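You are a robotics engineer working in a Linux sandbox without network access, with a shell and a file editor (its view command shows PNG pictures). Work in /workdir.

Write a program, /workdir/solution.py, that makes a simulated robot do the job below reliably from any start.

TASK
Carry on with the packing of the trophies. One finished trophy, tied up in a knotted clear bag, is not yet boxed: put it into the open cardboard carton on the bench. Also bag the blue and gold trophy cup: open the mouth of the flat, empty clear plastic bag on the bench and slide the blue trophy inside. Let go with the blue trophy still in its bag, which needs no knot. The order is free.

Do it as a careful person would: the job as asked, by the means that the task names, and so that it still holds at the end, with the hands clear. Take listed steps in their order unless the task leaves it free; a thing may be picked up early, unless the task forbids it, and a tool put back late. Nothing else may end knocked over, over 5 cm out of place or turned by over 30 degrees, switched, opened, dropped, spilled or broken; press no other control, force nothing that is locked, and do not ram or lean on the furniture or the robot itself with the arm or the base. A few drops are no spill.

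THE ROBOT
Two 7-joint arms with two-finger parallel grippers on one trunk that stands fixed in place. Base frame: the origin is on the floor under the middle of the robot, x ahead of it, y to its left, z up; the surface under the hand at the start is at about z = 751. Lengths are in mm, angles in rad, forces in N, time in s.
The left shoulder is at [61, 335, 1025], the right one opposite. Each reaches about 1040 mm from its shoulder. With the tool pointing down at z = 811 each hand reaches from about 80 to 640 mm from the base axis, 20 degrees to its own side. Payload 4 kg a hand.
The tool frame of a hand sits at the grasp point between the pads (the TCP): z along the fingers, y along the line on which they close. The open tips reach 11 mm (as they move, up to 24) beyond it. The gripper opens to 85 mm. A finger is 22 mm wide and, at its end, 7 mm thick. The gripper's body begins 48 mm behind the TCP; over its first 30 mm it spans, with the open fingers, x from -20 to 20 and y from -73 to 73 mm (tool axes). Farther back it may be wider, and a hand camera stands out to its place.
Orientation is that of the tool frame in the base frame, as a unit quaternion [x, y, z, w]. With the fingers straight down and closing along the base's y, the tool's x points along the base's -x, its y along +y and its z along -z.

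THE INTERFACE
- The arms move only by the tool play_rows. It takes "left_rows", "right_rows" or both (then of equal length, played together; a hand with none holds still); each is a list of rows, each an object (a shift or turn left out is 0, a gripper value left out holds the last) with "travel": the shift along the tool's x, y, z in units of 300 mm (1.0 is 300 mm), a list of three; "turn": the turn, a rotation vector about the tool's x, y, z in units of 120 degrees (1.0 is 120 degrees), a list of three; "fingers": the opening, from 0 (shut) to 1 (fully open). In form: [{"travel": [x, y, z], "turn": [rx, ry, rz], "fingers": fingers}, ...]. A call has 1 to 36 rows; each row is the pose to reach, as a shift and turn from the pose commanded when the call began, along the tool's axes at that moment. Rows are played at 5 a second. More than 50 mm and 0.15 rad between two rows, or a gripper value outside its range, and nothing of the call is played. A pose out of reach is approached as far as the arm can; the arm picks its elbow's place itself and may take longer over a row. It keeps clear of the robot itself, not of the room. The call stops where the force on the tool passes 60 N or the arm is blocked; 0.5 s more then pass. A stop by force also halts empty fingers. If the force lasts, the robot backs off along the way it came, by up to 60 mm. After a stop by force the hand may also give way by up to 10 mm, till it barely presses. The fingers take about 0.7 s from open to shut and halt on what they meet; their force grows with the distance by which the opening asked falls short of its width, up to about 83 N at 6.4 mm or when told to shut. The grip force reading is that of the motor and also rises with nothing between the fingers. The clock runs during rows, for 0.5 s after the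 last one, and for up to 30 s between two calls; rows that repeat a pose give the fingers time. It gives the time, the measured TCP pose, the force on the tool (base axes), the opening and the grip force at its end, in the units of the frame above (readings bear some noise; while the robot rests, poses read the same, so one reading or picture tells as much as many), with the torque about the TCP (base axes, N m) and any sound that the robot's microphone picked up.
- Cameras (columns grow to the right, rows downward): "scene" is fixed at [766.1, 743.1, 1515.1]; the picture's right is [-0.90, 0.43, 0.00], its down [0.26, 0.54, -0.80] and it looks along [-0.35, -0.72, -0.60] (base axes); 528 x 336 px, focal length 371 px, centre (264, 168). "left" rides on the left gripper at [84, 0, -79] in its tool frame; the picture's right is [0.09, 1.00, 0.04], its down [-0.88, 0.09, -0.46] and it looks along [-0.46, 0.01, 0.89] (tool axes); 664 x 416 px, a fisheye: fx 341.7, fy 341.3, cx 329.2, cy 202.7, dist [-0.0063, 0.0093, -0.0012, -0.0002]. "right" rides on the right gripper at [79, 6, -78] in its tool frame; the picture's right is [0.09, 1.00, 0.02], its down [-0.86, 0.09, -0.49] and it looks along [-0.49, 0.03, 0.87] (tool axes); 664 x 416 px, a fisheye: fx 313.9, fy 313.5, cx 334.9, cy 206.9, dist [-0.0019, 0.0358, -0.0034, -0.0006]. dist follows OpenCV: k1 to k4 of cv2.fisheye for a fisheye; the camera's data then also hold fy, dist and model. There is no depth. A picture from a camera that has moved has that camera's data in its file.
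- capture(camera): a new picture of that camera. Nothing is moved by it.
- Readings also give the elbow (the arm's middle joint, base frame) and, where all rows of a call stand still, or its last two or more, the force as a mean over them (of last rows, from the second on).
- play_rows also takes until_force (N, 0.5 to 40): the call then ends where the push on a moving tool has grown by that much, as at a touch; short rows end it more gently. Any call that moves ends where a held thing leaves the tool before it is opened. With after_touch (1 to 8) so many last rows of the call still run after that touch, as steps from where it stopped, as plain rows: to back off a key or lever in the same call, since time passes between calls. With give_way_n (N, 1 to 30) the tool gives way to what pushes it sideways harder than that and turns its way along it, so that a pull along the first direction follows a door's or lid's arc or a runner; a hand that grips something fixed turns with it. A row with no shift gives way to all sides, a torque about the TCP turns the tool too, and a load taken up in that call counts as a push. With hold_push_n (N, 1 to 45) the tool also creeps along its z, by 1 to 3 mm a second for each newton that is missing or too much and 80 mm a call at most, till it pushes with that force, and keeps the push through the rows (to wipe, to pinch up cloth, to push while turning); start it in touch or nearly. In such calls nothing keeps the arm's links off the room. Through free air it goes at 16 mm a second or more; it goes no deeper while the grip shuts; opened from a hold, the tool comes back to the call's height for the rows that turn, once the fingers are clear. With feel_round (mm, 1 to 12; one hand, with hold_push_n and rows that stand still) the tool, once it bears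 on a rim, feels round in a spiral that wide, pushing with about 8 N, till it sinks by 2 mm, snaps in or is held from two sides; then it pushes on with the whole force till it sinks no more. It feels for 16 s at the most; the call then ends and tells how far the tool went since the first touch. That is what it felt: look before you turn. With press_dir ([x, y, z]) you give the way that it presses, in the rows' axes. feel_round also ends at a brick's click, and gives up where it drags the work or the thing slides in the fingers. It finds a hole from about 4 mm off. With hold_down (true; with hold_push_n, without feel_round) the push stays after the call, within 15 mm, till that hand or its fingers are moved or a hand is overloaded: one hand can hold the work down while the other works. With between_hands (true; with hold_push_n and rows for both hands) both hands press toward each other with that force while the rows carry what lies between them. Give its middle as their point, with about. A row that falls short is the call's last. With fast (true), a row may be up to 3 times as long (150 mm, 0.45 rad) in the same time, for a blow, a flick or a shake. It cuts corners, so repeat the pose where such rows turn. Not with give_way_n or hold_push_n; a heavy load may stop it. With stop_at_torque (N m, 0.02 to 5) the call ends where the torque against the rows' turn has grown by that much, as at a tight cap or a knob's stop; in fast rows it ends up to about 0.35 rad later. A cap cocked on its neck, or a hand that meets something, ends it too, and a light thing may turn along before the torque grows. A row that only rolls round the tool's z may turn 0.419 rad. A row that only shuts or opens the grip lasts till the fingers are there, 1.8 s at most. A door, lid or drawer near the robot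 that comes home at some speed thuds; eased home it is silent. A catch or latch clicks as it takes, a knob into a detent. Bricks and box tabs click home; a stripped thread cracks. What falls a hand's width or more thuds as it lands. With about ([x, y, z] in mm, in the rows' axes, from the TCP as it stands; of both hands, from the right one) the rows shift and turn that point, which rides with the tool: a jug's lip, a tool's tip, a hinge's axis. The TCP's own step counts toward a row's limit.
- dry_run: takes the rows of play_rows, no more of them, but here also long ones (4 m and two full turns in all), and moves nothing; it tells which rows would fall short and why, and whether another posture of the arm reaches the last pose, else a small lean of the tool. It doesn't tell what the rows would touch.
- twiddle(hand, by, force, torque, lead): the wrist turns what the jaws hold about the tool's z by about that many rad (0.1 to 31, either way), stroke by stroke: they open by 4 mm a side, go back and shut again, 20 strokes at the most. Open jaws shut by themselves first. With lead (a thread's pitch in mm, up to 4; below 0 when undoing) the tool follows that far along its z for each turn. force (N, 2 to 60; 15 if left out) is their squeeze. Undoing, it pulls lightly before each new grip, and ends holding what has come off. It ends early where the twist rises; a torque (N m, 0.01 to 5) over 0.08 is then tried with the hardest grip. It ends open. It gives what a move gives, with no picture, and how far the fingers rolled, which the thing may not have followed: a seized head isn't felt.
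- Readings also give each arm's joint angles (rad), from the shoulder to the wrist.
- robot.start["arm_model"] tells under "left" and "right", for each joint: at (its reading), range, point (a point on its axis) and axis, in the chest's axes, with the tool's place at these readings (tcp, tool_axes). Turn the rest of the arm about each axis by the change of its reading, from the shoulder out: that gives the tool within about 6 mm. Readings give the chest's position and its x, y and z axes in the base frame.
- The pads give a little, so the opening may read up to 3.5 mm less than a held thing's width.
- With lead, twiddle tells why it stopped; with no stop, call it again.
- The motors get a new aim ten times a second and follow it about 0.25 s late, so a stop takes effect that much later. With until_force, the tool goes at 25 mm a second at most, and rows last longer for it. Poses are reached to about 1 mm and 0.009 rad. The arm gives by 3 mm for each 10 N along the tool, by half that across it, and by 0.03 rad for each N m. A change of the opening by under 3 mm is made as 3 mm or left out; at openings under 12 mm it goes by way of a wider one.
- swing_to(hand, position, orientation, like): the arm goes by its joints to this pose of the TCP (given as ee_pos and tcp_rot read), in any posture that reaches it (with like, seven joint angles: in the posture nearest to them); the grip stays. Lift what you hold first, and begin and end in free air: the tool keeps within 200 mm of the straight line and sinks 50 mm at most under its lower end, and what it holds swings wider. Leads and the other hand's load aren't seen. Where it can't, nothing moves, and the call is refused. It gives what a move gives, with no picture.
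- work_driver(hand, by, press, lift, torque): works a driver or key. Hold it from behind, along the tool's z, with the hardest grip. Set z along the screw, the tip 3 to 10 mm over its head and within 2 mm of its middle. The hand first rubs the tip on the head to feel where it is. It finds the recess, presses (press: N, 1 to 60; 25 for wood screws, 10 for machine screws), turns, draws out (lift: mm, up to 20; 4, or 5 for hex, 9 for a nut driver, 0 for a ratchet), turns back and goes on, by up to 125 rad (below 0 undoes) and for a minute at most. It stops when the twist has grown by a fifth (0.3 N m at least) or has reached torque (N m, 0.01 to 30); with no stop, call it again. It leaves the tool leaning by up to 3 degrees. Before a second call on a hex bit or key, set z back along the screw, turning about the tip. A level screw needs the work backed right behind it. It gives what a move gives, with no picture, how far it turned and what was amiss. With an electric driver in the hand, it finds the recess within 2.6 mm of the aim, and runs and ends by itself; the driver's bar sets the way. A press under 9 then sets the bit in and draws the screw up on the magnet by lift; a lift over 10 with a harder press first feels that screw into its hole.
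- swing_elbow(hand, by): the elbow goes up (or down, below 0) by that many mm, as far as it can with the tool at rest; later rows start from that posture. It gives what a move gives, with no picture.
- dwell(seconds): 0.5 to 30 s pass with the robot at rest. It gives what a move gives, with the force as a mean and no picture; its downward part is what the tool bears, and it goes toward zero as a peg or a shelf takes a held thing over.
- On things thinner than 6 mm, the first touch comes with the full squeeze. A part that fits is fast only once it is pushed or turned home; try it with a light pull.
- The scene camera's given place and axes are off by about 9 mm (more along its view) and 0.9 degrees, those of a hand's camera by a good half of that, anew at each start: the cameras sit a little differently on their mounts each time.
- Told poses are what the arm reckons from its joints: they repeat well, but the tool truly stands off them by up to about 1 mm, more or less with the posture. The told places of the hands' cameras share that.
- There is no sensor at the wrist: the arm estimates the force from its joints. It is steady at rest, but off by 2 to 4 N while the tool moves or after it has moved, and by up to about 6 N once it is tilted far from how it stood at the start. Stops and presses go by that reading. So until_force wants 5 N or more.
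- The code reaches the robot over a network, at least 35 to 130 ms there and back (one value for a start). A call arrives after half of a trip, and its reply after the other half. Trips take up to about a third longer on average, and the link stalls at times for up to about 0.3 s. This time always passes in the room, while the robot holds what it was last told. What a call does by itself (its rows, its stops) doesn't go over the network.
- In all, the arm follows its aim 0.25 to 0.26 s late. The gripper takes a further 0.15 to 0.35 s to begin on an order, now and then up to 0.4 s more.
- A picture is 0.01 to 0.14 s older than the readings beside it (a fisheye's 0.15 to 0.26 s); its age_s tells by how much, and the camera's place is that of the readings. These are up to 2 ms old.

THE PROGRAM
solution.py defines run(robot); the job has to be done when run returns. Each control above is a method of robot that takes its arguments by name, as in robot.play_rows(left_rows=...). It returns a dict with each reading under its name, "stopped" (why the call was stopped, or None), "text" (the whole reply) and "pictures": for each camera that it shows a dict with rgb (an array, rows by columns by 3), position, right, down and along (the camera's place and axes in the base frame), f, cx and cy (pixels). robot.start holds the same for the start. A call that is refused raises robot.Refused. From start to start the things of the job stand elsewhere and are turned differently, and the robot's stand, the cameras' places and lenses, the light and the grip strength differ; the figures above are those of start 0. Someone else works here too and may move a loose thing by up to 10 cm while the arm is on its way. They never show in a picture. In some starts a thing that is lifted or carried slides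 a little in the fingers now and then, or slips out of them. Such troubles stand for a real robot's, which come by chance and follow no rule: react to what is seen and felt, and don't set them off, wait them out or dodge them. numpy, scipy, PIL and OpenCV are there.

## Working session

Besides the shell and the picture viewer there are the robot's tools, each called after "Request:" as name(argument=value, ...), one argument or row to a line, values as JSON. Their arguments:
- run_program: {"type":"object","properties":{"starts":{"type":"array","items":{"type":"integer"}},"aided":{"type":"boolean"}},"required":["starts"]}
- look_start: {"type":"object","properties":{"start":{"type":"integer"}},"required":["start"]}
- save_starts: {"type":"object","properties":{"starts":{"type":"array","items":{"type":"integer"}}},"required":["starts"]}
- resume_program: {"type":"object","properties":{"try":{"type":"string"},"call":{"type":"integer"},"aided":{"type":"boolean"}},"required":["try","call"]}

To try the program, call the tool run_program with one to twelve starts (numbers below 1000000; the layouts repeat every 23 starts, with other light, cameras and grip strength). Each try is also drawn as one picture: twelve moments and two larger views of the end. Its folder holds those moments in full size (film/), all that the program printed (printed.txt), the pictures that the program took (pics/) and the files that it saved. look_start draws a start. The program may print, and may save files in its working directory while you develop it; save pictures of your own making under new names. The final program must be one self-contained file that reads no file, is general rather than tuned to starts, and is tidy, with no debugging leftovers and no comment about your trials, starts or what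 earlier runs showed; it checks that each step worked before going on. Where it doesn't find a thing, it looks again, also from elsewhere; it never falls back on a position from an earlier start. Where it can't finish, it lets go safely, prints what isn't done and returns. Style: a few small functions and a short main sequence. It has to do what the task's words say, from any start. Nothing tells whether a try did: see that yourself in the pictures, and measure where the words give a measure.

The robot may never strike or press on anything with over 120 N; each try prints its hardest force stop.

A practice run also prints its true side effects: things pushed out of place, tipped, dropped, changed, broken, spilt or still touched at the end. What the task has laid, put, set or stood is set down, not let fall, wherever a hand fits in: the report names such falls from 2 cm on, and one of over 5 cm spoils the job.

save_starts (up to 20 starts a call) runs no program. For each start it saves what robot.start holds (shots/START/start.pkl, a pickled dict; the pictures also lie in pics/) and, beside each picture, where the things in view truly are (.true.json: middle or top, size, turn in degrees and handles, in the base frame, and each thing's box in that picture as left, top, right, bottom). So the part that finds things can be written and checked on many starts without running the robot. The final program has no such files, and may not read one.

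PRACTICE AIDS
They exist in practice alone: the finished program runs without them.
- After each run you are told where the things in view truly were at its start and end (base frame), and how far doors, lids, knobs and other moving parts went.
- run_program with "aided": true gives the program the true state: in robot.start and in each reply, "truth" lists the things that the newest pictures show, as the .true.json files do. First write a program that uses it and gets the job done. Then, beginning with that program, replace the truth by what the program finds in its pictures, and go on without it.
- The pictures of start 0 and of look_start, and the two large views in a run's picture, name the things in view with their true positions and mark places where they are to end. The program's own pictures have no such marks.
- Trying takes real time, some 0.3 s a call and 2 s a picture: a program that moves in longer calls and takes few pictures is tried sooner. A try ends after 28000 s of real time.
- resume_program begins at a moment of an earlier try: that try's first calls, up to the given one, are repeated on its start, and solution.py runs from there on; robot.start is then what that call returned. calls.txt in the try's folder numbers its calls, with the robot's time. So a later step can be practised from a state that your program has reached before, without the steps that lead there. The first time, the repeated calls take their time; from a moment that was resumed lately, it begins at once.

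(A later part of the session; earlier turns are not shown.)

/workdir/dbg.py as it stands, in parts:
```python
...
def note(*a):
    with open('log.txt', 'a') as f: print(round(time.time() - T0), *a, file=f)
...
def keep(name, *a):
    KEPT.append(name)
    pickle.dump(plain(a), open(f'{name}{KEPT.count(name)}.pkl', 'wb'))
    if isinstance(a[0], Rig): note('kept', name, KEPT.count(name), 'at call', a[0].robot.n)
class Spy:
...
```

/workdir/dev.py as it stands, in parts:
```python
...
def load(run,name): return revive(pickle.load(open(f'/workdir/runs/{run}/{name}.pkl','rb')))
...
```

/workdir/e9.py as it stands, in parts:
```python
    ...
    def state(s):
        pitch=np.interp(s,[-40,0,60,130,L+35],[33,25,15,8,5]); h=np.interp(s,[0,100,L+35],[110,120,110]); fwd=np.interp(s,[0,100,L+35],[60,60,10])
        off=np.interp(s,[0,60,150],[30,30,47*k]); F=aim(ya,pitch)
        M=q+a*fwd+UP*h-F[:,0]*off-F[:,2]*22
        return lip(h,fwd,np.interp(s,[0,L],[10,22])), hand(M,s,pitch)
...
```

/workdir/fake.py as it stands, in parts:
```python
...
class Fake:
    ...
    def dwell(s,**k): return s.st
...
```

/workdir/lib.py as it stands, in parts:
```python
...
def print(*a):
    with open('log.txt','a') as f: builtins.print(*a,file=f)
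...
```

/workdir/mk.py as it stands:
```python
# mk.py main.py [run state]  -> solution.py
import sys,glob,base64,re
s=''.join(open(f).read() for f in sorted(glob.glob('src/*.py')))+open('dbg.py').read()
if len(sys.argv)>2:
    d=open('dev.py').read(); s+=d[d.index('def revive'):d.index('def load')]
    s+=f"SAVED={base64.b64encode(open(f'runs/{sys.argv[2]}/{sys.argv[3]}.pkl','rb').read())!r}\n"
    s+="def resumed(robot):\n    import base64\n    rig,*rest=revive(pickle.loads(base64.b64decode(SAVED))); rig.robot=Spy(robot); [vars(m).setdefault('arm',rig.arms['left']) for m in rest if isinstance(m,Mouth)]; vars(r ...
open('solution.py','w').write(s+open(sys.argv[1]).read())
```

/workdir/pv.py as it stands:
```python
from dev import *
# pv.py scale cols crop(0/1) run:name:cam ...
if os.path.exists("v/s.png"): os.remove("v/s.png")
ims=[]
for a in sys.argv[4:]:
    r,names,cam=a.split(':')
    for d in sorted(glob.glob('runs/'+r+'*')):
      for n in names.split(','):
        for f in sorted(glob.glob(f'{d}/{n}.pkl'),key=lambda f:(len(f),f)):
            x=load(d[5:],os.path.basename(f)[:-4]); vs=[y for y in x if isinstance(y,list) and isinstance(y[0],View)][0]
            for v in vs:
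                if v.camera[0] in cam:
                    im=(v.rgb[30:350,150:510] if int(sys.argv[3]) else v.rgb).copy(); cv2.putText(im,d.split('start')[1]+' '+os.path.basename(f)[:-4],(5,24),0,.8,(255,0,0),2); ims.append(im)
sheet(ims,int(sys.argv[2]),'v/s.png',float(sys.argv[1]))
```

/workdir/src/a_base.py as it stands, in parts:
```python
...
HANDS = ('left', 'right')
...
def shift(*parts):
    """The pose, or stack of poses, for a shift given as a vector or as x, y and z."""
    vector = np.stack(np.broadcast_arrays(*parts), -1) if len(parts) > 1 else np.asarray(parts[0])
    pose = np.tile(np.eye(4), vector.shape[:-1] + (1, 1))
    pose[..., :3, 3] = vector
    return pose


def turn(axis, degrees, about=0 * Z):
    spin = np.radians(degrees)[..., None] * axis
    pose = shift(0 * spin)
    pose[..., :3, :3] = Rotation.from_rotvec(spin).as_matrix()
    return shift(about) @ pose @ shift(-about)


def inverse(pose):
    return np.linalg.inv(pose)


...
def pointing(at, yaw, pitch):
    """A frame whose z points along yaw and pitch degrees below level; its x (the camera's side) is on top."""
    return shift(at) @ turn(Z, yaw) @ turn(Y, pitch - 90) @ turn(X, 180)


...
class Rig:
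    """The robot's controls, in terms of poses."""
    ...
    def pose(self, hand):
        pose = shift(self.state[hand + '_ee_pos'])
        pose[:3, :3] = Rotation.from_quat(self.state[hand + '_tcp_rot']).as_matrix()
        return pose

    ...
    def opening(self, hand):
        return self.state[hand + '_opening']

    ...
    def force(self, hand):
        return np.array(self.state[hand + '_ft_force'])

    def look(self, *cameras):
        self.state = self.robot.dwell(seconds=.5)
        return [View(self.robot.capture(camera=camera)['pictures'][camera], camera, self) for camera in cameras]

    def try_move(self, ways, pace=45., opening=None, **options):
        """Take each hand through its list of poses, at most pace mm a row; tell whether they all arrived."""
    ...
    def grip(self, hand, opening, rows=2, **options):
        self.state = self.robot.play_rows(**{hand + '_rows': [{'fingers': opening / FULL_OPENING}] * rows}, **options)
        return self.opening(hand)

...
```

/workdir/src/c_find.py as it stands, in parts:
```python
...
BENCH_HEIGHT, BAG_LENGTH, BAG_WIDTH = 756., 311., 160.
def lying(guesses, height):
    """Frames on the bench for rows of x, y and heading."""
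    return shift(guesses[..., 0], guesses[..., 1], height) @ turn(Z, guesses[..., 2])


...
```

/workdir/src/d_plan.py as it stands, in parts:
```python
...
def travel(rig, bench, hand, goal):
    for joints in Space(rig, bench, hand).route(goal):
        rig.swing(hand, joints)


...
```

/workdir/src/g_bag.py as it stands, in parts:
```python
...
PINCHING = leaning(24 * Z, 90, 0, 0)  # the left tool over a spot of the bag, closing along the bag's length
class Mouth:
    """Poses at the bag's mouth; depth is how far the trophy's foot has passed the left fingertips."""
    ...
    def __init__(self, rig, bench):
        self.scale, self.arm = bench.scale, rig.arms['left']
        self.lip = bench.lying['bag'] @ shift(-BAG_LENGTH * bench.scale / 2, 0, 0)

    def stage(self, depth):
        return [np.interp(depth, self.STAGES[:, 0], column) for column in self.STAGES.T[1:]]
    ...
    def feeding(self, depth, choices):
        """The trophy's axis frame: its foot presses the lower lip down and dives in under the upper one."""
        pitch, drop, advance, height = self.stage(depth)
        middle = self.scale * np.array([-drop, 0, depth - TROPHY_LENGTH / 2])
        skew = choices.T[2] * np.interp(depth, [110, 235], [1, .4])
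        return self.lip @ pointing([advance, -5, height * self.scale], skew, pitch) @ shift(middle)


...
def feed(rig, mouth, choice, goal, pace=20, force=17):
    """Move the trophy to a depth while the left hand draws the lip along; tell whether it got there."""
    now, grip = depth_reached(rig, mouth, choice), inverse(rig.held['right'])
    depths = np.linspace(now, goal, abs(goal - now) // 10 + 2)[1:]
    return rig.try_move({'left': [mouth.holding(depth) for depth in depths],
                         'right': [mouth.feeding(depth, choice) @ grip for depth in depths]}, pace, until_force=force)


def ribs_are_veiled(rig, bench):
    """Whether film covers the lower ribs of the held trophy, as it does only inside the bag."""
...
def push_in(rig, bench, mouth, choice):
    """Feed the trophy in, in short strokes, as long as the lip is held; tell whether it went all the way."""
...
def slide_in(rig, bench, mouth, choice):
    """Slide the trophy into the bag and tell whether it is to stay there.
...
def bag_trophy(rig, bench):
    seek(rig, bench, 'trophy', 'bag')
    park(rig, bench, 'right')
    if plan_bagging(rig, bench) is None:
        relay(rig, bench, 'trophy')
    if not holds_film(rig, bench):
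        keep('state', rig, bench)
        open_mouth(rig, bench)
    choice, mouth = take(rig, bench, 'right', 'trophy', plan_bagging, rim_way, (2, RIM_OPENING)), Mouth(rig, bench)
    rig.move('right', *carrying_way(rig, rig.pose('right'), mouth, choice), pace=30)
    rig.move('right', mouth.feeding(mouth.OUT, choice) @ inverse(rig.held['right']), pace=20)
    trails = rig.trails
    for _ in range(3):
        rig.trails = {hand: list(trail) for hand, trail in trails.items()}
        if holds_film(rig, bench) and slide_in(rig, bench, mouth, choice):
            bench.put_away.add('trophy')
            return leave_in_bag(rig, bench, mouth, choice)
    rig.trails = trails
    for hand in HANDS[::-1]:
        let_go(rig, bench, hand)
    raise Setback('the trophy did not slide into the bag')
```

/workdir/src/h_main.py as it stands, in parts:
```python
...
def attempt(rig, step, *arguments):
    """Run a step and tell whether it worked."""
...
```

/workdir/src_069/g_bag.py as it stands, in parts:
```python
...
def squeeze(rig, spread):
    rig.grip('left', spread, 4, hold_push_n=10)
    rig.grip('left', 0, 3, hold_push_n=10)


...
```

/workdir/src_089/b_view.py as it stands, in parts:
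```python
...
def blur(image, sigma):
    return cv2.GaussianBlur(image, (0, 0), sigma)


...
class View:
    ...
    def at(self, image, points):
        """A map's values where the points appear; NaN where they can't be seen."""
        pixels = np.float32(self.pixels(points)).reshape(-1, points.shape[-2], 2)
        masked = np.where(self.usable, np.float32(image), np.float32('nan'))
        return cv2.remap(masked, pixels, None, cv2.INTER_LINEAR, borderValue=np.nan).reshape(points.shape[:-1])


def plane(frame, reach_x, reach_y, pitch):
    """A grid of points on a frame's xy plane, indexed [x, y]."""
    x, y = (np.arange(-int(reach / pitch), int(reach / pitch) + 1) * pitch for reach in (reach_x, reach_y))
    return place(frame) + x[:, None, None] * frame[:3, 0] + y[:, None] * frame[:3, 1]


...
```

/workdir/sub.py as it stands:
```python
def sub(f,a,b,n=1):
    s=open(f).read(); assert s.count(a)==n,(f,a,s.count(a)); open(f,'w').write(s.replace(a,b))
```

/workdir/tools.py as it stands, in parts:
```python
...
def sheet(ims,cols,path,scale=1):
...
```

View /workdir/v/s.png

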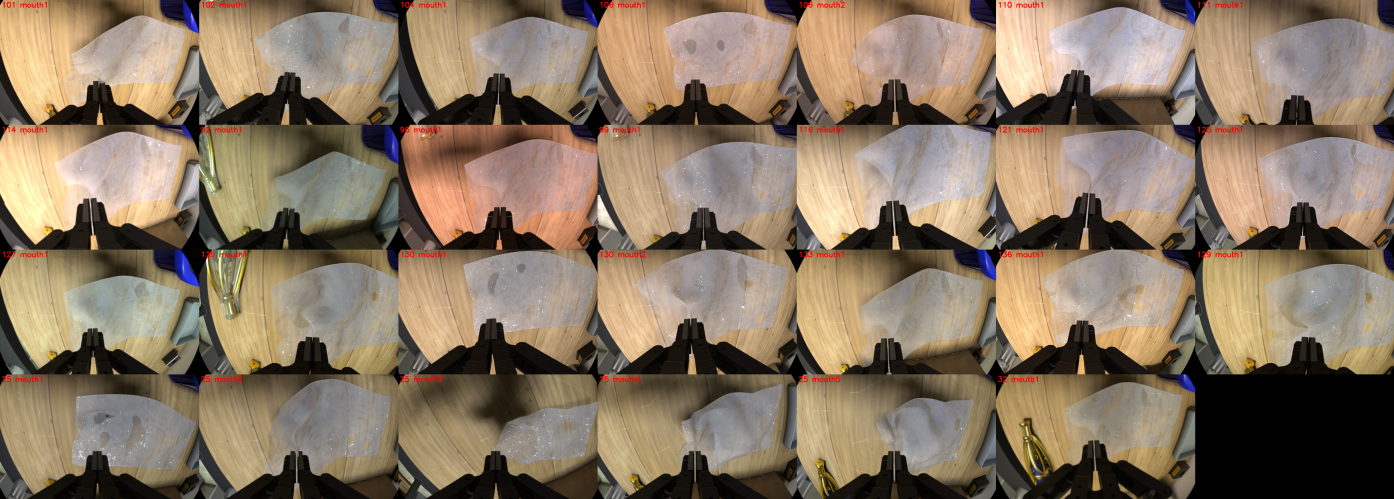

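```bash
cd /workdir && grep "kept" runs/091_start25/log.txt | head -4; sed -n '94,145p' runs/091_start25/calls.txt | cut -c1-46 | awk '{printf "%s | ", $0}'; ls runs/091_start25/film; cat dev.py | cut -c1-160 | head -30
```

```text
199 kept above 1 at call 81
308 kept boxed 1 at call 89
326 kept state 1 at call 93
799 kept ready 1 at call 159
94 219.8 s play_rows | 95 222.4 s swing_to | 96 225.0 s swing_to | 97 227.6 s swing_to | 98 230.2 s swing_to | 99 232.8 s swing_to | 100 235.4 s swing_to | 101 238.0 s swing_to | 102 239.1 s dwell | 103 239.1 s capture | 104 240.8 s swing_to | 105 241.9 s dwell | 106 241.9 s capture | 107 243.9 s play_rows | 108 244.7 s play_rows | 109 246.1 s play_rows | 110 252.0 s play_rows | 111 252.8 s play_rows | 112 254.1 s play_rows | 113 255.3 s play_rows | 114 256.5 s play_rows | 115 258.2 s play_rows | 116 259.3 s dwell | 117 259.4 s capture | 118 260.3 s play_rows | 119 262.2 s play_rows | 120 263.2 s swing_to | 121 264.3 s dwell | 122 264.4 s capture | 123 265.7 s swing_to | 124 266.8 s dwell | 125 266.8 s capture | 126 268.3 s play_rows | 127 269.1 s play_rows | 128 270.5 s play_rows | 129 273.6 s play_rows | 130 274.8 s play_rows | 131 276.6 s play_rows | 132 277.6 s dwell | 133 277.7 s capture | 134 288.5 s play_rows | 135 291.2 s swing_to | 136 293.9 s swing_to | 137 296.6 s swing_to | 138 299.4 s swing_to | 139 302.1 s swing_to | 140 304.8 s swing_to | 141 307.5 s swing_to | 142 308.6 s dwell | 143 308.6 s capture | 144 319.5 s play_rows | 145 320.9 s swing_to | 00_0s.png
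01_42s.png
02_87s.png
03_135s.png
04_207s.png
05_288s.png
06_456s.png
07_642s.png
08_793s.png
09_941s.png
10_1160s.png
11_1333s.png
import glob,pickle,time,sys,os
for f in sorted(glob.glob('/workdir/src/*.py')): exec(compile(open(f).read(),f,'exec'))
from tools import sheet, truth as truth_of
np.set_printoptions(precision=2,suppress=True,linewidth=200)
class Rb: pass
def dataset(s):
    start,raw,state=pickle.load(open(sorted(glob.glob(f'/workdir/runs/02[12]_start{s}/data.pkl'))[-1],'rb'))
    r=Rb(); r.start=start; rig=Rig(r); views=[]
    for p in raw:
        if p['tool'] is not None:
            h=p['camera']; rig.state={h+'_ee_pos':p['tool'][:3,3],h+'_tcp_rot':Rotation.from_matrix(p['tool'][:3,:3]).as_quat(),h+'_opening':p['opening']}
        views.append(View(p,p['camera'],rig))
    rig.state=state
    T=truth_of(s) if s<43 else start['truth']; g=lambda n:[t for t in T if t['name']==n]
    car=g('packing carton')[0]
    tr=dict(zt=car['foot_top_z'][0],k=car['size'][0]/293,carton=(*car['centre'][:2],car['yaw']),pack=np.array(g('knotted trophy pack')[0]['centre']),trophy=np.a
    if os.path.exists(f'/workdir/v/cal{s}.pkl'): m,tr['zv']=pickle.load(open(f'/workdir/v/cal{s}.pkl','rb')); rig.mounts.update(m)
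    return rig,views,tr
ALL=range(23,46)
def note(*a): pass
def revive(x):
    if isinstance(x,tuple) and x and x[0]=='View':
        d=x[1]; r=Rb(); r.mounts=d['mounts']
        v=View(dict(position=d['told'][:3,3],right=d['told'][:3,0],down=d['told'][:3,1],along=d['told'][:3,2],f=1,cx=0,cy=0,rgb=d['rgb']),'scene',r); vars(v).up
    if isinstance(x,tuple) and x and x[0]=='Rig':
        g=Rig.__new__(Rig); vars(g).update(x[1]); g.arms={}
        for h,a in x[1]['arms'].items(): g.arms[h]=Arm.__new__(Arm); vars(g.arms[h]).update(a)
        return g
    if isinstance(x,tuple) and x and x[0]=='Mouth':
        m=Mouth.__new__(Mouth); vars(m).update(x[1]); return m
```

```bash
cd /workdir && cat > p1.py <<'E'

def watch(rig,bench):
    M=Mouth(rig,bench).lip; rig.grip('right',0)
    travel(rig,bench,'right',M@pointing([-110,-60,130],8,25)@turn(Z,-90))
    rig.try_move({'right':[M@pointing([-75,-70,62],-4,14)@turn(Z,-100)]},pace=20)
def run(robot):
    rig,bench,c,m=resumed(robot); rig.held['right']=None; rig.trails.pop('right')
    watch(rig,bench); keep('front',rig.look('right'))
E
python mk.py p1.py 091_start25 ready1
```

```text
(no output)
```

Request:
resume_program(
  try="091_start25",
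  call=133,
  aided=true,
)

```text
start 25: the program ran to its end; ended at 298 s after 11 calls; force stops 0; side effects: bag was pushed out of place; bag is still touched; stock cup lies mostly off the cloth; picture: runs/092_start25/film.png
truly, at the start (base frame, mm): knotted trophy pack middle [374.0, 357.0, 882.0], turned 19.0 degrees; packing carton middle [749.0, -303.0, 936.0], turned -8.0 degrees; trophy cup middle [407.0, -204.0, 892.0], turned 72.0 degrees; clear plastic bag middle [714.0, 97.0, 858.0]; packing carton left flap middle [543.0, -273.0, 1082.0], turned to 125.1 degrees (shut 0.0, open 125.0); packing carton rear flap middle [773.0, -140.0, 1101.0], turned to 96.0 degrees (shut 0.0, open 110.0)
truly, at the end (base frame, mm): packing carton middle [749.0, -303.0, 936.0], turned -8.0 degrees; trophy cup middle [407.0, -204.0, 892.0], turned 72.0 degrees; clear plastic bag middle [669.0, 86.0, 894.0]; packing carton rear flap middle [773.0, -140.0, 1101.0], turned to 96.0 degrees (shut 0.0, open 110.0); trophy cup middle [597.0, 412.0, 892.0], turned -79.0 degrees; packing carton left flap middle [543.0, -273.0, 1082.0], turned to 125.2 degrees (shut 0.0, open 125.0); trophy cup middle [888.0, 297.0, 901.0], turned -160.0 degrees
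truly, parts that move: packing carton left flap turns from 0 (shut) to 125 (open) degrees: 125.1 at the start, 125.1 to 125.2 on the way, 125.2 at the end; packing carton rear flap turns from 0 (shut) to 110 (open) degrees: 96 at the start, 96 to 96 on the way, 96 at the end; packing carton near flap turns from 0 (shut) to 140 (open) degrees: 140.1 at the start, 140.1 to 140.3 on the way, 140.3 at the end; packing carton right flap turns from 0 (shut) to 110 (open) degrees: 104 at the start, 104 to 104.1 on the way, 104.1 at the end
```

```bash
cd /workdir && python pv.py 1 2 0 '092:front*:r'
```

```text
(no output)
```

View /workdir/v/s.png

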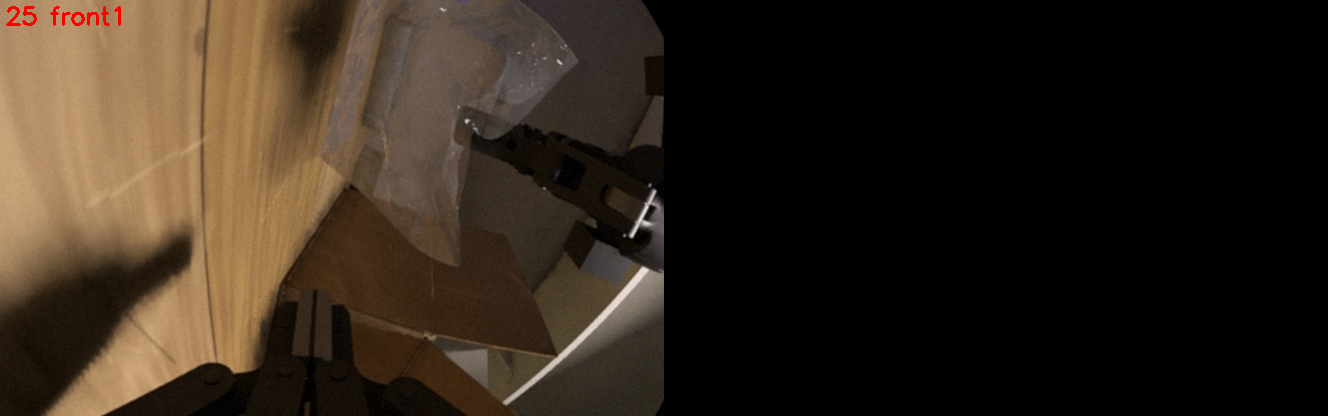

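```bash
cd /workdir && cat > p1.py <<'E'

def watch(rig,bench):
    M=Mouth(rig,bench).lip; rig.grip('right',0)
    travel(rig,bench,'right',M@pointing([-130,-60,130],8,25)@turn(Z,-90))
    rig.try_move({'right':[M@pointing([-110,-45,62],22,10)@turn(Z,-92)]},pace=20)
def run(robot):
    rig,bench,c,m=resumed(robot); rig.held['right']=None; rig.trails.pop('right')
    watch(rig,bench); keep('front',rig.look('right','left'))
E
cat > fv.py <<'E'
from dev import *
ims=[]
for r in sys.argv[3:]:
  for f in sorted(glob.glob(f'runs/{r}*/front*.pkl'),key=lambda f:(f.split('/')[1],len(f),f)):
    x=load(f.split('/')[1],os.path.basename(f)[:-4])
    for v in x[0]:
        im=np.ascontiguousarray(np.rot90(v.rgb[20:380,170:530]) if v.camera=='right' else v.rgb[20:380,120:480]); cv2.putText(im,f.split('/')[1][9:]+' '+str(x[1] if len(x)>1 else ''),(5,24),0,.8,(255,0,0),2); ims.append(im)
sheet(ims,int(sys.argv[2]),'v/s.png',float(sys.argv[1]))
E
python mk.py p1.py 089_start116 ready1; grep "kept" runs/089_start116/log.txt; grep -n capture runs/089_start116/calls.txt | tail -22 | cut -d' ' -f1 | cut -d: -f2 | tr '\n' ' '
```

```text
288 kept above 1 at call 81
477 kept boxed 1 at call 89
498 kept state 1 at call 93
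893 kept ready 1 at call 138
12 13 16 17 19 40 43 66 69 80 81 89 103 114 126 129 137 138 147 148 150 159 
```

Request:
resume_program(
  try="089_start116",
  call=114,
  aided=true,
)

```text
start 116: the program ran to its end; ended at 288 s after 12 calls; force stops 0; side effects: bag is still touched; stock cup lies mostly off the cloth; picture: runs/093_start116/film.png
truly, at the start (base frame, mm): knotted trophy pack middle [388.0, 383.0, 891.0], turned 27.0 degrees; packing carton middle [770.0, -505.0, 945.0], turned -13.0 degrees; trophy cup middle [409.0, -205.0, 901.0], turned 71.0 degrees; clear plastic bag middle [725.0, 93.0, 867.0]; packing carton left flap middle [566.0, -457.0, 1093.0], turned to 125.0 degrees (shut 0.0, open 125.0)
truly, at the end (base frame, mm): packing carton middle [770.0, -505.0, 945.0], turned -13.0 degrees; trophy cup middle [409.0, -205.0, 901.0], turned 71.0 degrees; clear plastic bag middle [695.0, 113.0, 889.0]; trophy cup middle [614.0, 414.0, 901.0], turned -99.0 degrees; trophy cup middle [906.0, 293.0, 910.0], turned 161.0 degrees
truly, parts that move: packing carton left flap turns from 0 (shut) to 125 (open) degrees: 125 at the start, 125 to 125.1 on the way, 125.1 at the end; packing carton rear flap turns from 0 (shut) to 110 (open) degrees: 96 at the start, 96 to 96 on the way, 96 at the end; packing carton near flap turns from 0 (shut) to 140 (open) degrees: 140 at the start, 140 to 140.1 on the way, 140.1 at the end; packing carton right flap turns from 0 (shut) to 110 (open) degrees: 104 at the start, 104 to 104 on the way, 104 at the end
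```

```bash
cd /workdir && python mk.py p1.py 091_start25 ready1
```

```text
(no output)
```

Request:
resume_program(
  try="091_start25",
  call=133,
  aided=true,
)

```text
start 25: the program ran to its end; ended at 299 s after 12 calls; force stops 0; side effects: bag was pushed out of place; bag is still touched; stock cup lies mostly off the cloth; picture: runs/094_start25/film.png
truly, at the start (base frame, mm): knotted trophy pack middle [374.0, 357.0, 882.0], turned 19.0 degrees; packing carton middle [749.0, -303.0, 936.0], turned -8.0 degrees; trophy cup middle [407.0, -204.0, 892.0], turned 72.0 degrees; clear plastic bag middle [714.0, 97.0, 858.0]; packing carton left flap middle [543.0, -273.0, 1082.0], turned to 125.1 degrees (shut 0.0, open 125.0); packing carton rear flap middle [773.0, -140.0, 1101.0], turned to 96.0 degrees (shut 0.0, open 110.0)
truly, at the end (base frame, mm): packing carton middle [749.0, -303.0, 936.0], turned -8.0 degrees; trophy cup middle [407.0, -204.0, 892.0], turned 72.0 degrees; clear plastic bag middle [669.0, 86.0, 894.0]; packing carton rear flap middle [773.0, -140.0, 1101.0], turned to 96.0 degrees (shut 0.0, open 110.0); trophy cup middle [597.0, 412.0, 892.0], turned -79.0 degrees; packing carton left flap middle [543.0, -273.0, 1082.0], turned to 125.2 degrees (shut 0.0, open 125.0); trophy cup middle [888.0, 297.0, 901.0], turned -160.0 degrees
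truly, parts that move: packing carton left flap turns from 0 (shut) to 125 (open) degrees: 125.1 at the start, 125.1 to 125.2 on the way, 125.2 at the end; packing carton rear flap turns from 0 (shut) to 110 (open) degrees: 96 at the start, 96 to 96 on the way, 96 at the end; packing carton near flap turns from 0 (shut) to 140 (open) degrees: 140.3 at the start, 140.3 to 140.3 on the way, 140.3 at the end
```

```bash
cd /workdir && python fv.py 1 4 093 094
```

```text
(no output)
```

View /workdir/v/s.png

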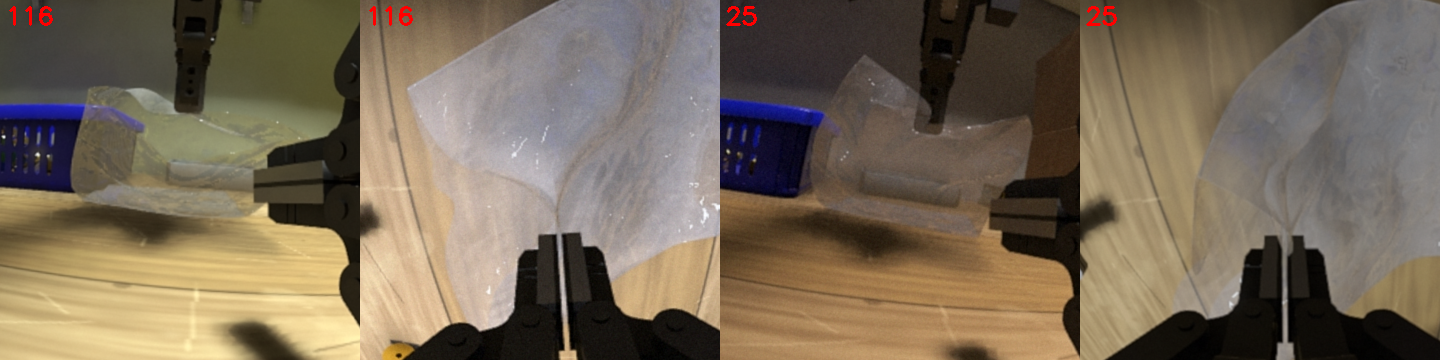

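```bash
cd /workdir && cp -r src src_091 && python - <<'E'
from sub import sub
f='src/g_bag.py'
sub(f,"""        self.lip = bench.lying['bag'] @ shift(-BAG_LENGTH * bench.scale / 2, 0, 0)
""","""        self.lip = bench.lying['bag'] @ shift(-BAG_LENGTH * bench.scale / 2, 0, 0)
        self.duck = 0.  # how much lower the foot enters, to get under an upper lip that juts out
""")
sub(f,"""        skew = choices.T[2] * np.interp(depth, [110, 235], [1, .4])
""","""        skew = choices.T[2] * np.interp(depth, [110, 235], [1, .4])
        height -= np.interp(depth, [-25, 110], [self.duck, 0])
""")
sub(f,"""    for _ in range(3):
        rig.trails = {hand""","""    for mouth.duck in 0, 30, 15:
        rig.trails = {hand""")
E
cat > p2.py <<'E'

def run(robot):
    rig,bench,c,m=resumed(robot); m.duck=30
    if slide_in(rig,bench,m,c): attempt(rig,leave_in_bag,bench,m,c)
E
python mk.py p2.py 091_start25 ready2; grep kept runs/091_start25/log.txt | sed -n 5p
```

```text
1077 kept ready 2 at call 179
```

Request:
resume_program(
  try="091_start25",
  call=179,
  aided=true,
)

```text
start 25: the program ran to its end; ended at 434 s after 21 calls; force stops 0; side effects: bag was pushed out of place; stock cup is still touched; bag is still touched; stock cup lies mostly off the cloth; picture: runs/095_start25/film.png
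truly, at the start (base frame, mm): knotted trophy pack middle [374.0, 357.0, 882.0], turned 19.0 degrees; packing carton middle [749.0, -303.0, 936.0], turned -8.0 degrees; trophy cup middle [407.0, -204.0, 892.0], turned 72.0 degrees; clear plastic bag middle [714.0, 97.0, 858.0]; packing carton left flap middle [543.0, -273.0, 1082.0], turned to 125.1 degrees (shut 0.0, open 125.0); packing carton rear flap middle [773.0, -140.0, 1101.0], turned to 96.0 degrees (shut 0.0, open 110.0)
truly, at the end (base frame, mm): packing carton middle [749.0, -303.0, 936.0], turned -8.0 degrees; trophy cup middle [408.0, 105.0, 1047.0], turned -5.0 degrees; clear plastic bag middle [646.0, 73.0, 887.0]; packing carton rear flap middle [773.0, -140.0, 1101.0], turned to 96.0 degrees (shut 0.0, open 110.0); trophy cup middle [597.0, 412.0, 892.0], turned -79.0 degrees; bagged trophy middle [757.0, -220.0, 889.0]; packing carton left flap middle [543.0, -273.0, 1082.0], turned to 125.2 degrees (shut 0.0, open 125.0); trophy cup middle [888.0, 297.0, 901.0], turned -160.0 degrees
truly, parts that move: packing carton left flap turns from 0 (shut) to 125 (open) degrees: 125.1 at the start, 125.1 to 125.2 on the way, 125.2 at the end; packing carton rear flap turns from 0 (shut) to 110 (open) degrees: 96 at the start, 96 to 96 on the way, 96 at the end; packing carton near flap turns from 0 (shut) to 140 (open) degrees: 140.3 at the start, 140.3 to 140.3 on the way, 140.3 at the end
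```

```bash
cd /workdir && cat runs/095*/log.txt | cut -c1-100; python pv.py 0.6 3 0 '095:feed*:lr' '095:end*:l'
```

```text
683 in hand [ 0.6 -0.1  0.1  0.  -0.1] 0.27 foot [[ 0. -0.  0.]]
683 kept ready 1 at call 3
695 feed -65 True (1.5, [-2.0, -0.0, 1.0]) (3.2, [-1.0, 1.0, -0.0])
711 feed -15 True (1.5, [-3.0, 0.0, 2.0]) (3.2, [-0.0, 1.0, -1.0])
729 feed 35 True (1.5, [-2.0, 0.0, 3.0]) (3.2, [-0.0, 0.0, -3.0])
743 feed 85 True (1.5, [-3.0, -2.0, 3.0]) (3.2, [0.0, 0.0, -1.0])
764 feed 135 True (1.5, [-2.0, -1.0, 3.0]) (3.2, [-0.0, 1.0, -1.0])
795 feed 185 True (1.5, [1.0, -1.0, 0.0]) (3.2, [-5.0, 2.0, 2.0])
827 STOP call 10 play_rows row 4 (left hand): the force on the tool changed by as much as w [0.2, -0
827 feed 235 False (1.5, [0.0, -0.0, -0.0]) (3.2, [-3.0, 1.0, 1.0])
867 bare 0.227
```

View /workdir/v/s.png

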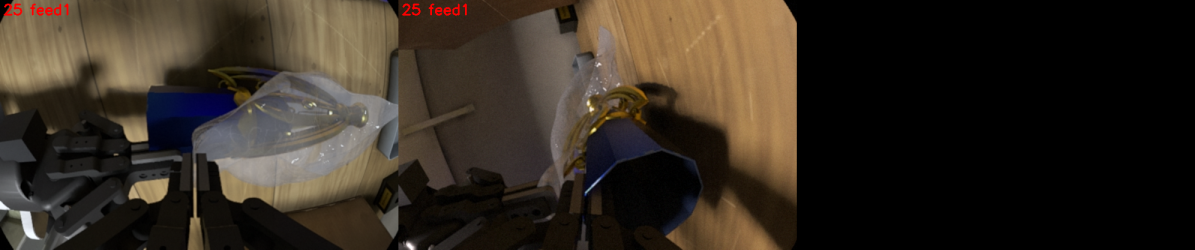

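```bash
cd /workdir && cat > p2.py <<'E'

def run(robot):
    rig,bench,c,m=resumed(robot); m.duck=0
    for d in 40,90,120,145,170:
        feed(rig,m,c,d); note(d,rig.force('left'),rig.force('right')); keep('feed',rig.look(*HANDS))
E
python mk.py p2.py 091_start25 ready2; grep -A1 choice runs/091_start25/log.txt | grep choice | cut -c1-70 | sed -n 3,8p
```

```text
98 choice [0. 0.] [30. 30. 30. 30. 30. 30. 30. 30. 30. 30. 30. 30. 30.
158 choice [180.  -0.   0.   0.   1.  -4.  31.  17.  19.] [30. 30. 30.
326 choice [  1.   6.  -0.   1.   1.   7.  -0.   7.  -3. -14. -21.] [3
495 choice [  1.  17.   3.   7.  -5.  -1.   5.   2.   7.   1. -45.] [3
614 choice [  1.  17.   3.   8.  -0.  -1.   6.  -6.   9.  -6. -48.] [3
1947 choice [  1.  14.   3.  23.  -3.   1.   4.   4.   5.  -1. -45.] [
```

Request:
resume_program(
  try="091_start25",
  call=179,
  aided=true,
)

```text
start 25: the program ran to its end; ended at 412 s after 21 calls; force stops 0; side effects: bag was pushed out of place; stock cup is still touched; bag is still touched; picture: runs/096_start25/film.png
truly, at the start (base frame, mm): knotted trophy pack middle [374.0, 357.0, 882.0], turned 19.0 degrees; packing carton middle [749.0, -303.0, 936.0], turned -8.0 degrees; trophy cup middle [407.0, -204.0, 892.0], turned 72.0 degrees; clear plastic bag middle [714.0, 97.0, 858.0]; packing carton left flap middle [543.0, -273.0, 1082.0], turned to 125.1 degrees (shut 0.0, open 125.0); packing carton rear flap middle [773.0, -140.0, 1101.0], turned to 96.0 degrees (shut 0.0, open 110.0)
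truly, at the end (base frame, mm): packing carton middle [749.0, -303.0, 936.0], turned -8.0 degrees; trophy cup middle [640.0, 77.0, 915.0], turned 0.0 degrees; clear plastic bag middle [698.0, 50.0, 914.0]; packing carton rear flap middle [773.0, -140.0, 1101.0], turned to 96.0 degrees (shut 0.0, open 110.0); trophy cup middle [597.0, 412.0, 892.0], turned -79.0 degrees; packing carton left flap middle [543.0, -273.0, 1082.0], turned to 125.2 degrees (shut 0.0, open 125.0); trophy cup middle [888.0, 297.0, 901.0], turned -160.0 degrees
truly, parts that move: packing carton left flap turns from 0 (shut) to 125 (open) degrees: 125.1 at the start, 125.1 to 125.2 on the way, 125.2 at the end; packing carton rear flap turns from 0 (shut) to 110 (open) degrees: 96 at the start, 96 to 96 on the way, 96 at the end
```

```bash
cd /workdir && cat runs/096*/log.txt | cut -c1-100; python pv.py 0.8 5 1 '096:feed*:l' '096:feed*:r'
```

```text
43 40 [-1.7 -0.7  2.5] [ 0.1  0.7 -1.6]
68 90 [-3.4 -1.6  1.4] [-0.7  1.2 -2.2]
88 120 [-3.4 -1.1  3.2] [-1.1  0.5 -2.6]
109 145 [-1.  -0.9  2.9] [-2.   0.7  0.7]
142 170 [-0.1 -0.4  0.4] [-2.9  0.9  0.8]
```

View /workdir/v/s.png

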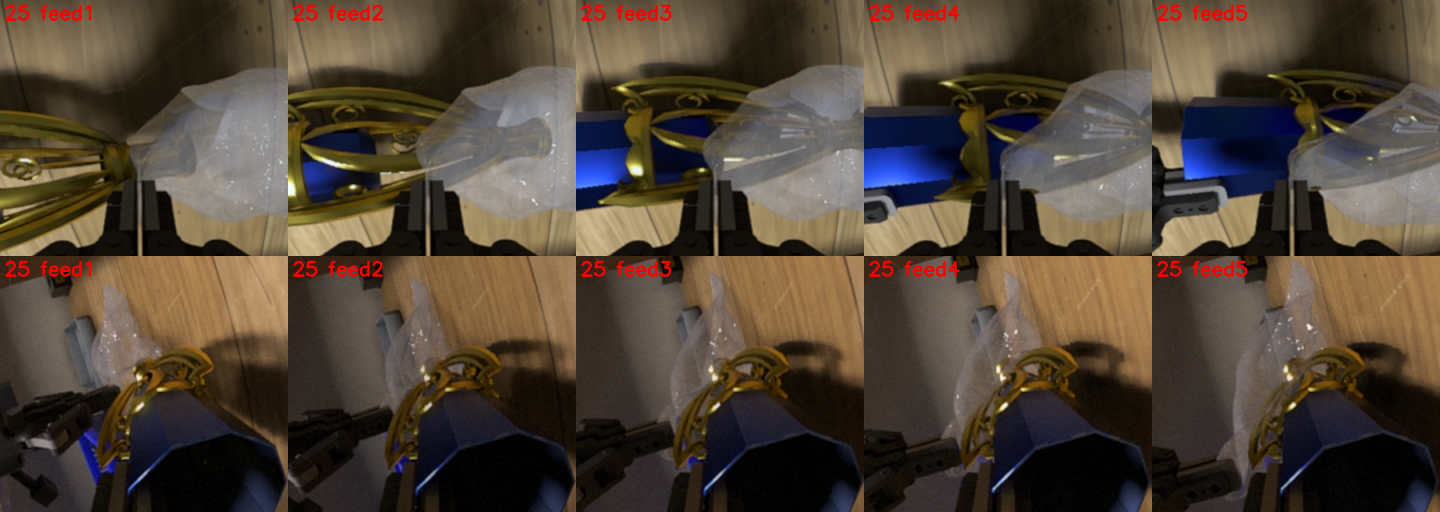

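```bash
cd /workdir && sed -i 's/40,90,120,145,170/-35,-10,15,45,90/' p2.py && python mk.py p2.py 091_start25 ready1
```

```text
(no output)
```

Request:
resume_program(
  try="091_start25",
  call=159,
  aided=true,
)

```text
start 25: the program ran to its end; ended at 362 s after 21 calls; force stops 0; side effects: bag was pushed out of place; stock cup is still touched; bag is still touched; picture: runs/097_start25/film.png
truly, at the start (base frame, mm): knotted trophy pack middle [374.0, 357.0, 882.0], turned 19.0 degrees; packing carton middle [749.0, -303.0, 936.0], turned -8.0 degrees; trophy cup middle [407.0, -204.0, 892.0], turned 72.0 degrees; clear plastic bag middle [714.0, 97.0, 858.0]; packing carton left flap middle [543.0, -273.0, 1082.0], turned to 125.1 degrees (shut 0.0, open 125.0); packing carton rear flap middle [773.0, -140.0, 1101.0], turned to 96.0 degrees (shut 0.0, open 110.0)
truly, at the end (base frame, mm): packing carton middle [749.0, -303.0, 936.0], turned -8.0 degrees; trophy cup middle [540.0, 90.0, 931.0], turned -1.0 degrees; clear plastic bag middle [691.0, 79.0, 930.0]; packing carton rear flap middle [773.0, -140.0, 1101.0], turned to 96.0 degrees (shut 0.0, open 110.0); trophy cup middle [597.0, 412.0, 892.0], turned -79.0 degrees; packing carton left flap middle [543.0, -273.0, 1082.0], turned to 125.2 degrees (shut 0.0, open 125.0); trophy cup middle [888.0, 297.0, 901.0], turned -160.0 degrees
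truly, parts that move: packing carton left flap turns from 0 (shut) to 125 (open) degrees: 125.1 at the start, 125.1 to 125.2 on the way, 125.2 at the end; packing carton rear flap turns from 0 (shut) to 110 (open) degrees: 96 at the start, 96 to 96 on the way, 96 at the end; packing carton near flap turns from 0 (shut) to 140 (open) degrees: 140.3 at the start, 140.3 to 140.3 on the way, 140.3 at the end
```

```bash
cd /workdir && python pv.py 0.8 5 1 '097:feed*:l' '097:feed*:r'
```

```text
(no output)
```

View /workdir/v/s.png

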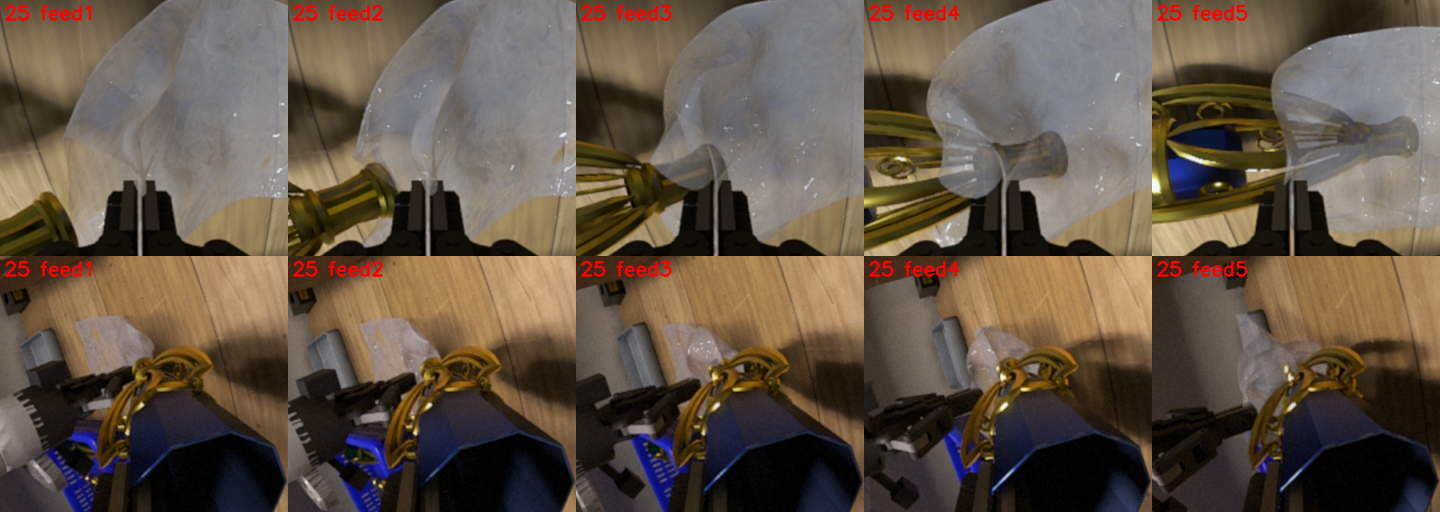

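```bash
cd /workdir && cat > p2.py <<'E'

def run(robot):
    rig,bench,c,m=resumed(robot); m.duck=DUCK
    for d in -10,45: feed(rig,m,c,d); keep('feed',rig.look('left'))
    push_in(rig,bench,m,c); keep('feed',rig.look('left'))
    if ribs_are_veiled(rig,bench): attempt(rig,leave_in_bag,bench,m,c)
DUCK=25
E
python mk.py p2.py 091_start25 ready1
cat > t60.py <<'E'
from dev import *
ims=[]
for f in sorted(glob.glob('runs/0[789]*/mouth[12].pkl')):
    (v,),=load(f.split('/')[1],os.path.basename(f)[:-4]); d=f.split('/')[1]
    try: rig,bench,c,m=load(d,'ready1')
    except Exception: continue
    if os.path.exists(f.replace('h1','h2')) and 'h1' in f: continue
    T=rig.pose('left'); T=v.told@inverse(load(d,'held1')[0][0].told)@T
    F=T@inverse(PINCHING)
    film=blur(v.film,2); v.usable[:]=True
    body=np.nanmedian(v.at(film,plane(F@shift(45,35,0),15,10,2)))
    prof=[np.nanmean(v.at(film,plane(F@shift(x,12,0),2,4,1)))/body for x in range(-45,-14,5)]
    print(d[:3],d[9:].ljust(4),round(body,2),np.round(prof,1))
E
python t60.py
```

```text
Traceback (most recent call last):
  File "/workdir/t60.py", line 4, in <module>
    (v,),=load(f.split('/')[1],os.path.basename(f)[:-4]); d=f.split('/')[1]
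    ^^^^^
ValueError: too many values to unpack (expected 1)
```

Request:
resume_program(
  try="091_start25",
  call=159,
  aided=true,
)

```text
start 25: the program ran to its end; ended at 368 s after 15 calls; force stops 0; side effects: bag was pushed out of place; stock cup is still touched; bag is still touched; picture: runs/098_start25/film.png
truly, at the start (base frame, mm): knotted trophy pack middle [374.0, 357.0, 882.0], turned 19.0 degrees; packing carton middle [749.0, -303.0, 936.0], turned -8.0 degrees; trophy cup middle [407.0, -204.0, 892.0], turned 72.0 degrees; clear plastic bag middle [714.0, 97.0, 858.0]; packing carton left flap middle [543.0, -273.0, 1082.0], turned to 125.1 degrees (shut 0.0, open 125.0); packing carton rear flap middle [773.0, -140.0, 1101.0], turned to 96.0 degrees (shut 0.0, open 110.0)
truly, at the end (base frame, mm): packing carton middle [749.0, -303.0, 936.0], turned -8.0 degrees; trophy cup middle [720.0, 65.0, 902.0], turned 2.0 degrees; clear plastic bag middle [701.0, 90.0, 935.0]; packing carton rear flap middle [773.0, -140.0, 1101.0], turned to 96.0 degrees (shut 0.0, open 110.0); trophy cup middle [597.0, 412.0, 892.0], turned -79.0 degrees; packing carton left flap middle [543.0, -273.0, 1082.0], turned to 125.2 degrees (shut 0.0, open 125.0); trophy cup middle [888.0, 297.0, 901.0], turned -160.0 degrees; weighing tray middle [1014.0, 52.0, 877.0], turned 1.0 degrees
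truly, parts that move: packing carton left flap turns from 0 (shut) to 125 (open) degrees: 125.1 at the start, 125.1 to 125.2 on the way, 125.2 at the end; packing carton rear flap turns from 0 (shut) to 110 (open) degrees: 96 at the start, 96 to 96 on the way, 96 at the end
```

```bash
cd /workdir && tail -4 runs/098*/log.txt; python pv.py 0.8 5 1 '098:feed*,end*:l'
```

```text
103 feed 135 True (1.5, [-2.0, -2.0, 2.0]) (3.2, [-1.0, 1.0, -2.0])
120 feed 185 True (1.5, [-3.0, -2.0, 2.0]) (3.2, [-2.0, 0.0, -2.0])
140 feed 235 True (1.5, [-1.0, -3.0, 0.0]) (3.2, [-1.0, 1.0, -2.0])
155 bare 0.208
```

View /workdir/v/s.png

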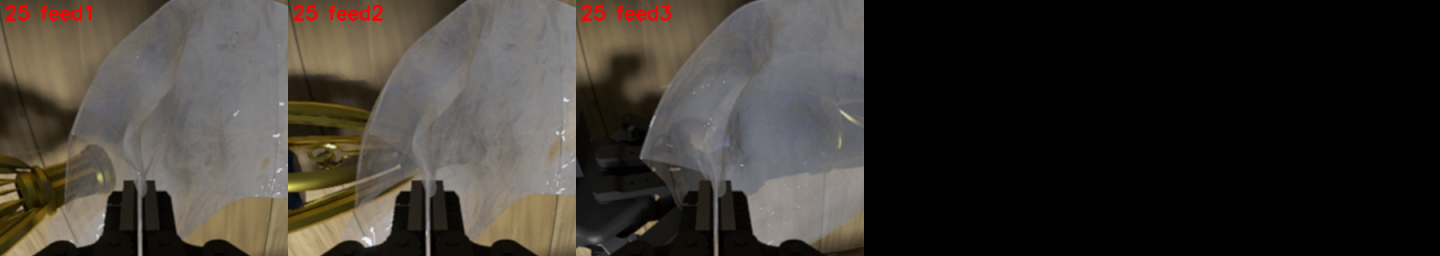

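```bash
cd /workdir && cp src_091/g_bag.py src/ && for r in 080_start106 089_start130 080_start99; do n=$(grep -m1 "kept state" runs/$r/log.txt | awk '{print $NF}'); echo $r; awk -v n=$n '$1>n+6 && $1<n+22 {printf "%s %s %s| ", $1,$2,substr($4,1,4)}' runs/$r/calls.txt; echo; done
cat > p3.py <<'E'

def run(robot):
    rig=Rig.__new__(Rig); rig.robot=Spy(robot); rig.trails={}; rig.state=robot.dwell(seconds=.5)
    def rec(t): note(t,rig.state['time'],rig.opening('left'),rig.squeeze('left'),rig.force('left')[2],rig.pose('left')[2,3].round(1))
    rec('start')
    rig.grip('left',rig.opening('left')+3.1,1); rec('open')
    rig.grip('left',0,1); rec('shut')
    rig.try_move({'left':[shift(30*Z)@rig.pose('left')]},pace=12); rec('up')
    rig.try_move({'left':[shift(20,0,60)@rig.pose('left')]},pace=12); rec('up')
E
python mk.py p3.py
```

```text
080_start106
93 187.8 swin| 94 190.4 swin| 95 191.5 dwel| 96 191.6 capt| 97 193.5 play| 98 194.3 play| 99 195.7 play| 100 201.7 play| 101 202.4 play| 102 204.1 play| 103 205.3 play| 104 206.4 play| 105 208.2 play| 106 209.3 dwel| 107 209.3 capt| 
089_start130
65 163.6 swin| 66 166.2 swin| 67 167.3 dwel| 68 167.4 capt| 69 168.9 play| 70 169.7 play| 71 171.1 play| 72 177.0 play| 73 177.8 play| 74 179.4 play| 75 180.6 play| 76 181.8 play| 77 183.8 play| 78 184.8 dwel| 79 184.9 capt| 
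080_start99
67 143.7 swin| 68 146.4 swin| 69 147.5 dwel| 70 147.6 capt| 71 149.1 play| 72 149.9 play| 73 151.3 play| 74 157.3 play| 75 158.1 play| 76 159.8 play| 77 161.2 play| 78 162.4 play| 79 164.6 play| 80 165.7 dwel| 81 165.8 capt| 
```

Request:
resume_program(
  try="091_start25",
  call=110,
  aided=true,
)

```text
start 25: the program ran to its end; ended at 259 s after 5 calls; force stops 0; side effects: stock cup lies mostly off the cloth; picture: runs/099_start25/film.png
truly, at the start (base frame, mm): knotted trophy pack middle [374.0, 357.0, 882.0], turned 19.0 degrees; packing carton middle [749.0, -303.0, 936.0], turned -8.0 degrees; trophy cup middle [407.0, -204.0, 892.0], turned 72.0 degrees; clear plastic bag middle [714.0, 97.0, 858.0]; packing carton left flap middle [543.0, -273.0, 1082.0], turned to 125.1 degrees (shut 0.0, open 125.0); packing carton rear flap middle [773.0, -140.0, 1101.0], turned to 96.0 degrees (shut 0.0, open 110.0)
truly, at the end (base frame, mm): knotted trophy pack middle [745.0, -312.0, 890.0], turned -98.0 degrees; packing carton middle [749.0, -303.0, 936.0], turned -8.0 degrees; trophy cup middle [407.0, -204.0, 892.0], turned 72.0 degrees; clear plastic bag middle [703.0, 73.0, 861.0]; packing carton rear flap middle [773.0, -140.0, 1101.0], turned to 96.0 degrees (shut 0.0, open 110.0); trophy cup middle [597.0, 412.0, 892.0], turned -79.0 degrees; packing carton left flap middle [543.0, -273.0, 1082.0], turned to 125.2 degrees (shut 0.0, open 125.0); bagged trophy middle [757.0, -220.0, 889.0]; trophy cup middle [761.0, -213.0, 899.0], turned -28.0 degrees; trophy cup middle [888.0, 297.0, 901.0], turned -160.0 degrees; packing carton near flap middle [717.0, -519.0, 1073.0], turned to 140.3 degrees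 (shut 0.0, open 140.0); weighing tray middle [1014.0, 52.0, 877.0], turned 1.0 degrees
truly, parts that move: packing carton left flap turns from 0 (shut) to 125 (open) degrees: 125.1 at the start, 125.1 to 125.2 on the way, 125.2 at the end; packing carton rear flap turns from 0 (shut) to 110 (open) degrees: 96 at the start, 96 to 96 on the way, 96 at the end; packing carton near flap turns from 0 (shut) to 140 (open) degrees: 140.1 at the start, 140.1 to 140.3 on the way, 140.3 at the end; packing carton right flap turns from 0 (shut) to 110 (open) degrees: 104 at the start, 104 to 104.1 on the way, 104.1 at the end
```

```bash
cd /workdir && cat runs/099*/log.txt
```

```text
404 start 253.1 0.8 13.5 9.5 881.7
413 open 254.8 4.0 0.1 4.2 881.9
418 shut 256.1 0.0 49.2 3.6 881.9
422 up 257.3 0.0 49.1 1.6 907.4
426 up 259.1 0.0 48.8 2.1 967.7
```

```bash
cd /workdir && cat > p3.py <<'E'

def run(robot):
    rig=Rig.__new__(Rig); rig.robot=Spy(robot); rig.trails={}; rig.state=robot.start
    def rec(t): note(t,rig.state['time'],rig.opening('left'),rig.squeeze('left'),rig.force('left')[2],rig.pose('left')[2,3].round(1))
    rec('start')
    rig.grip('left',4.7,1,hold_push_n=10); rec('near')
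    rig.grip('left',0,1); rec('shut')
    rig.try_move({'left':[shift(30*Z)@rig.pose('left')]},pace=12); rec('up')
E
python mk.py p3.py
```

```text
(no output)
```

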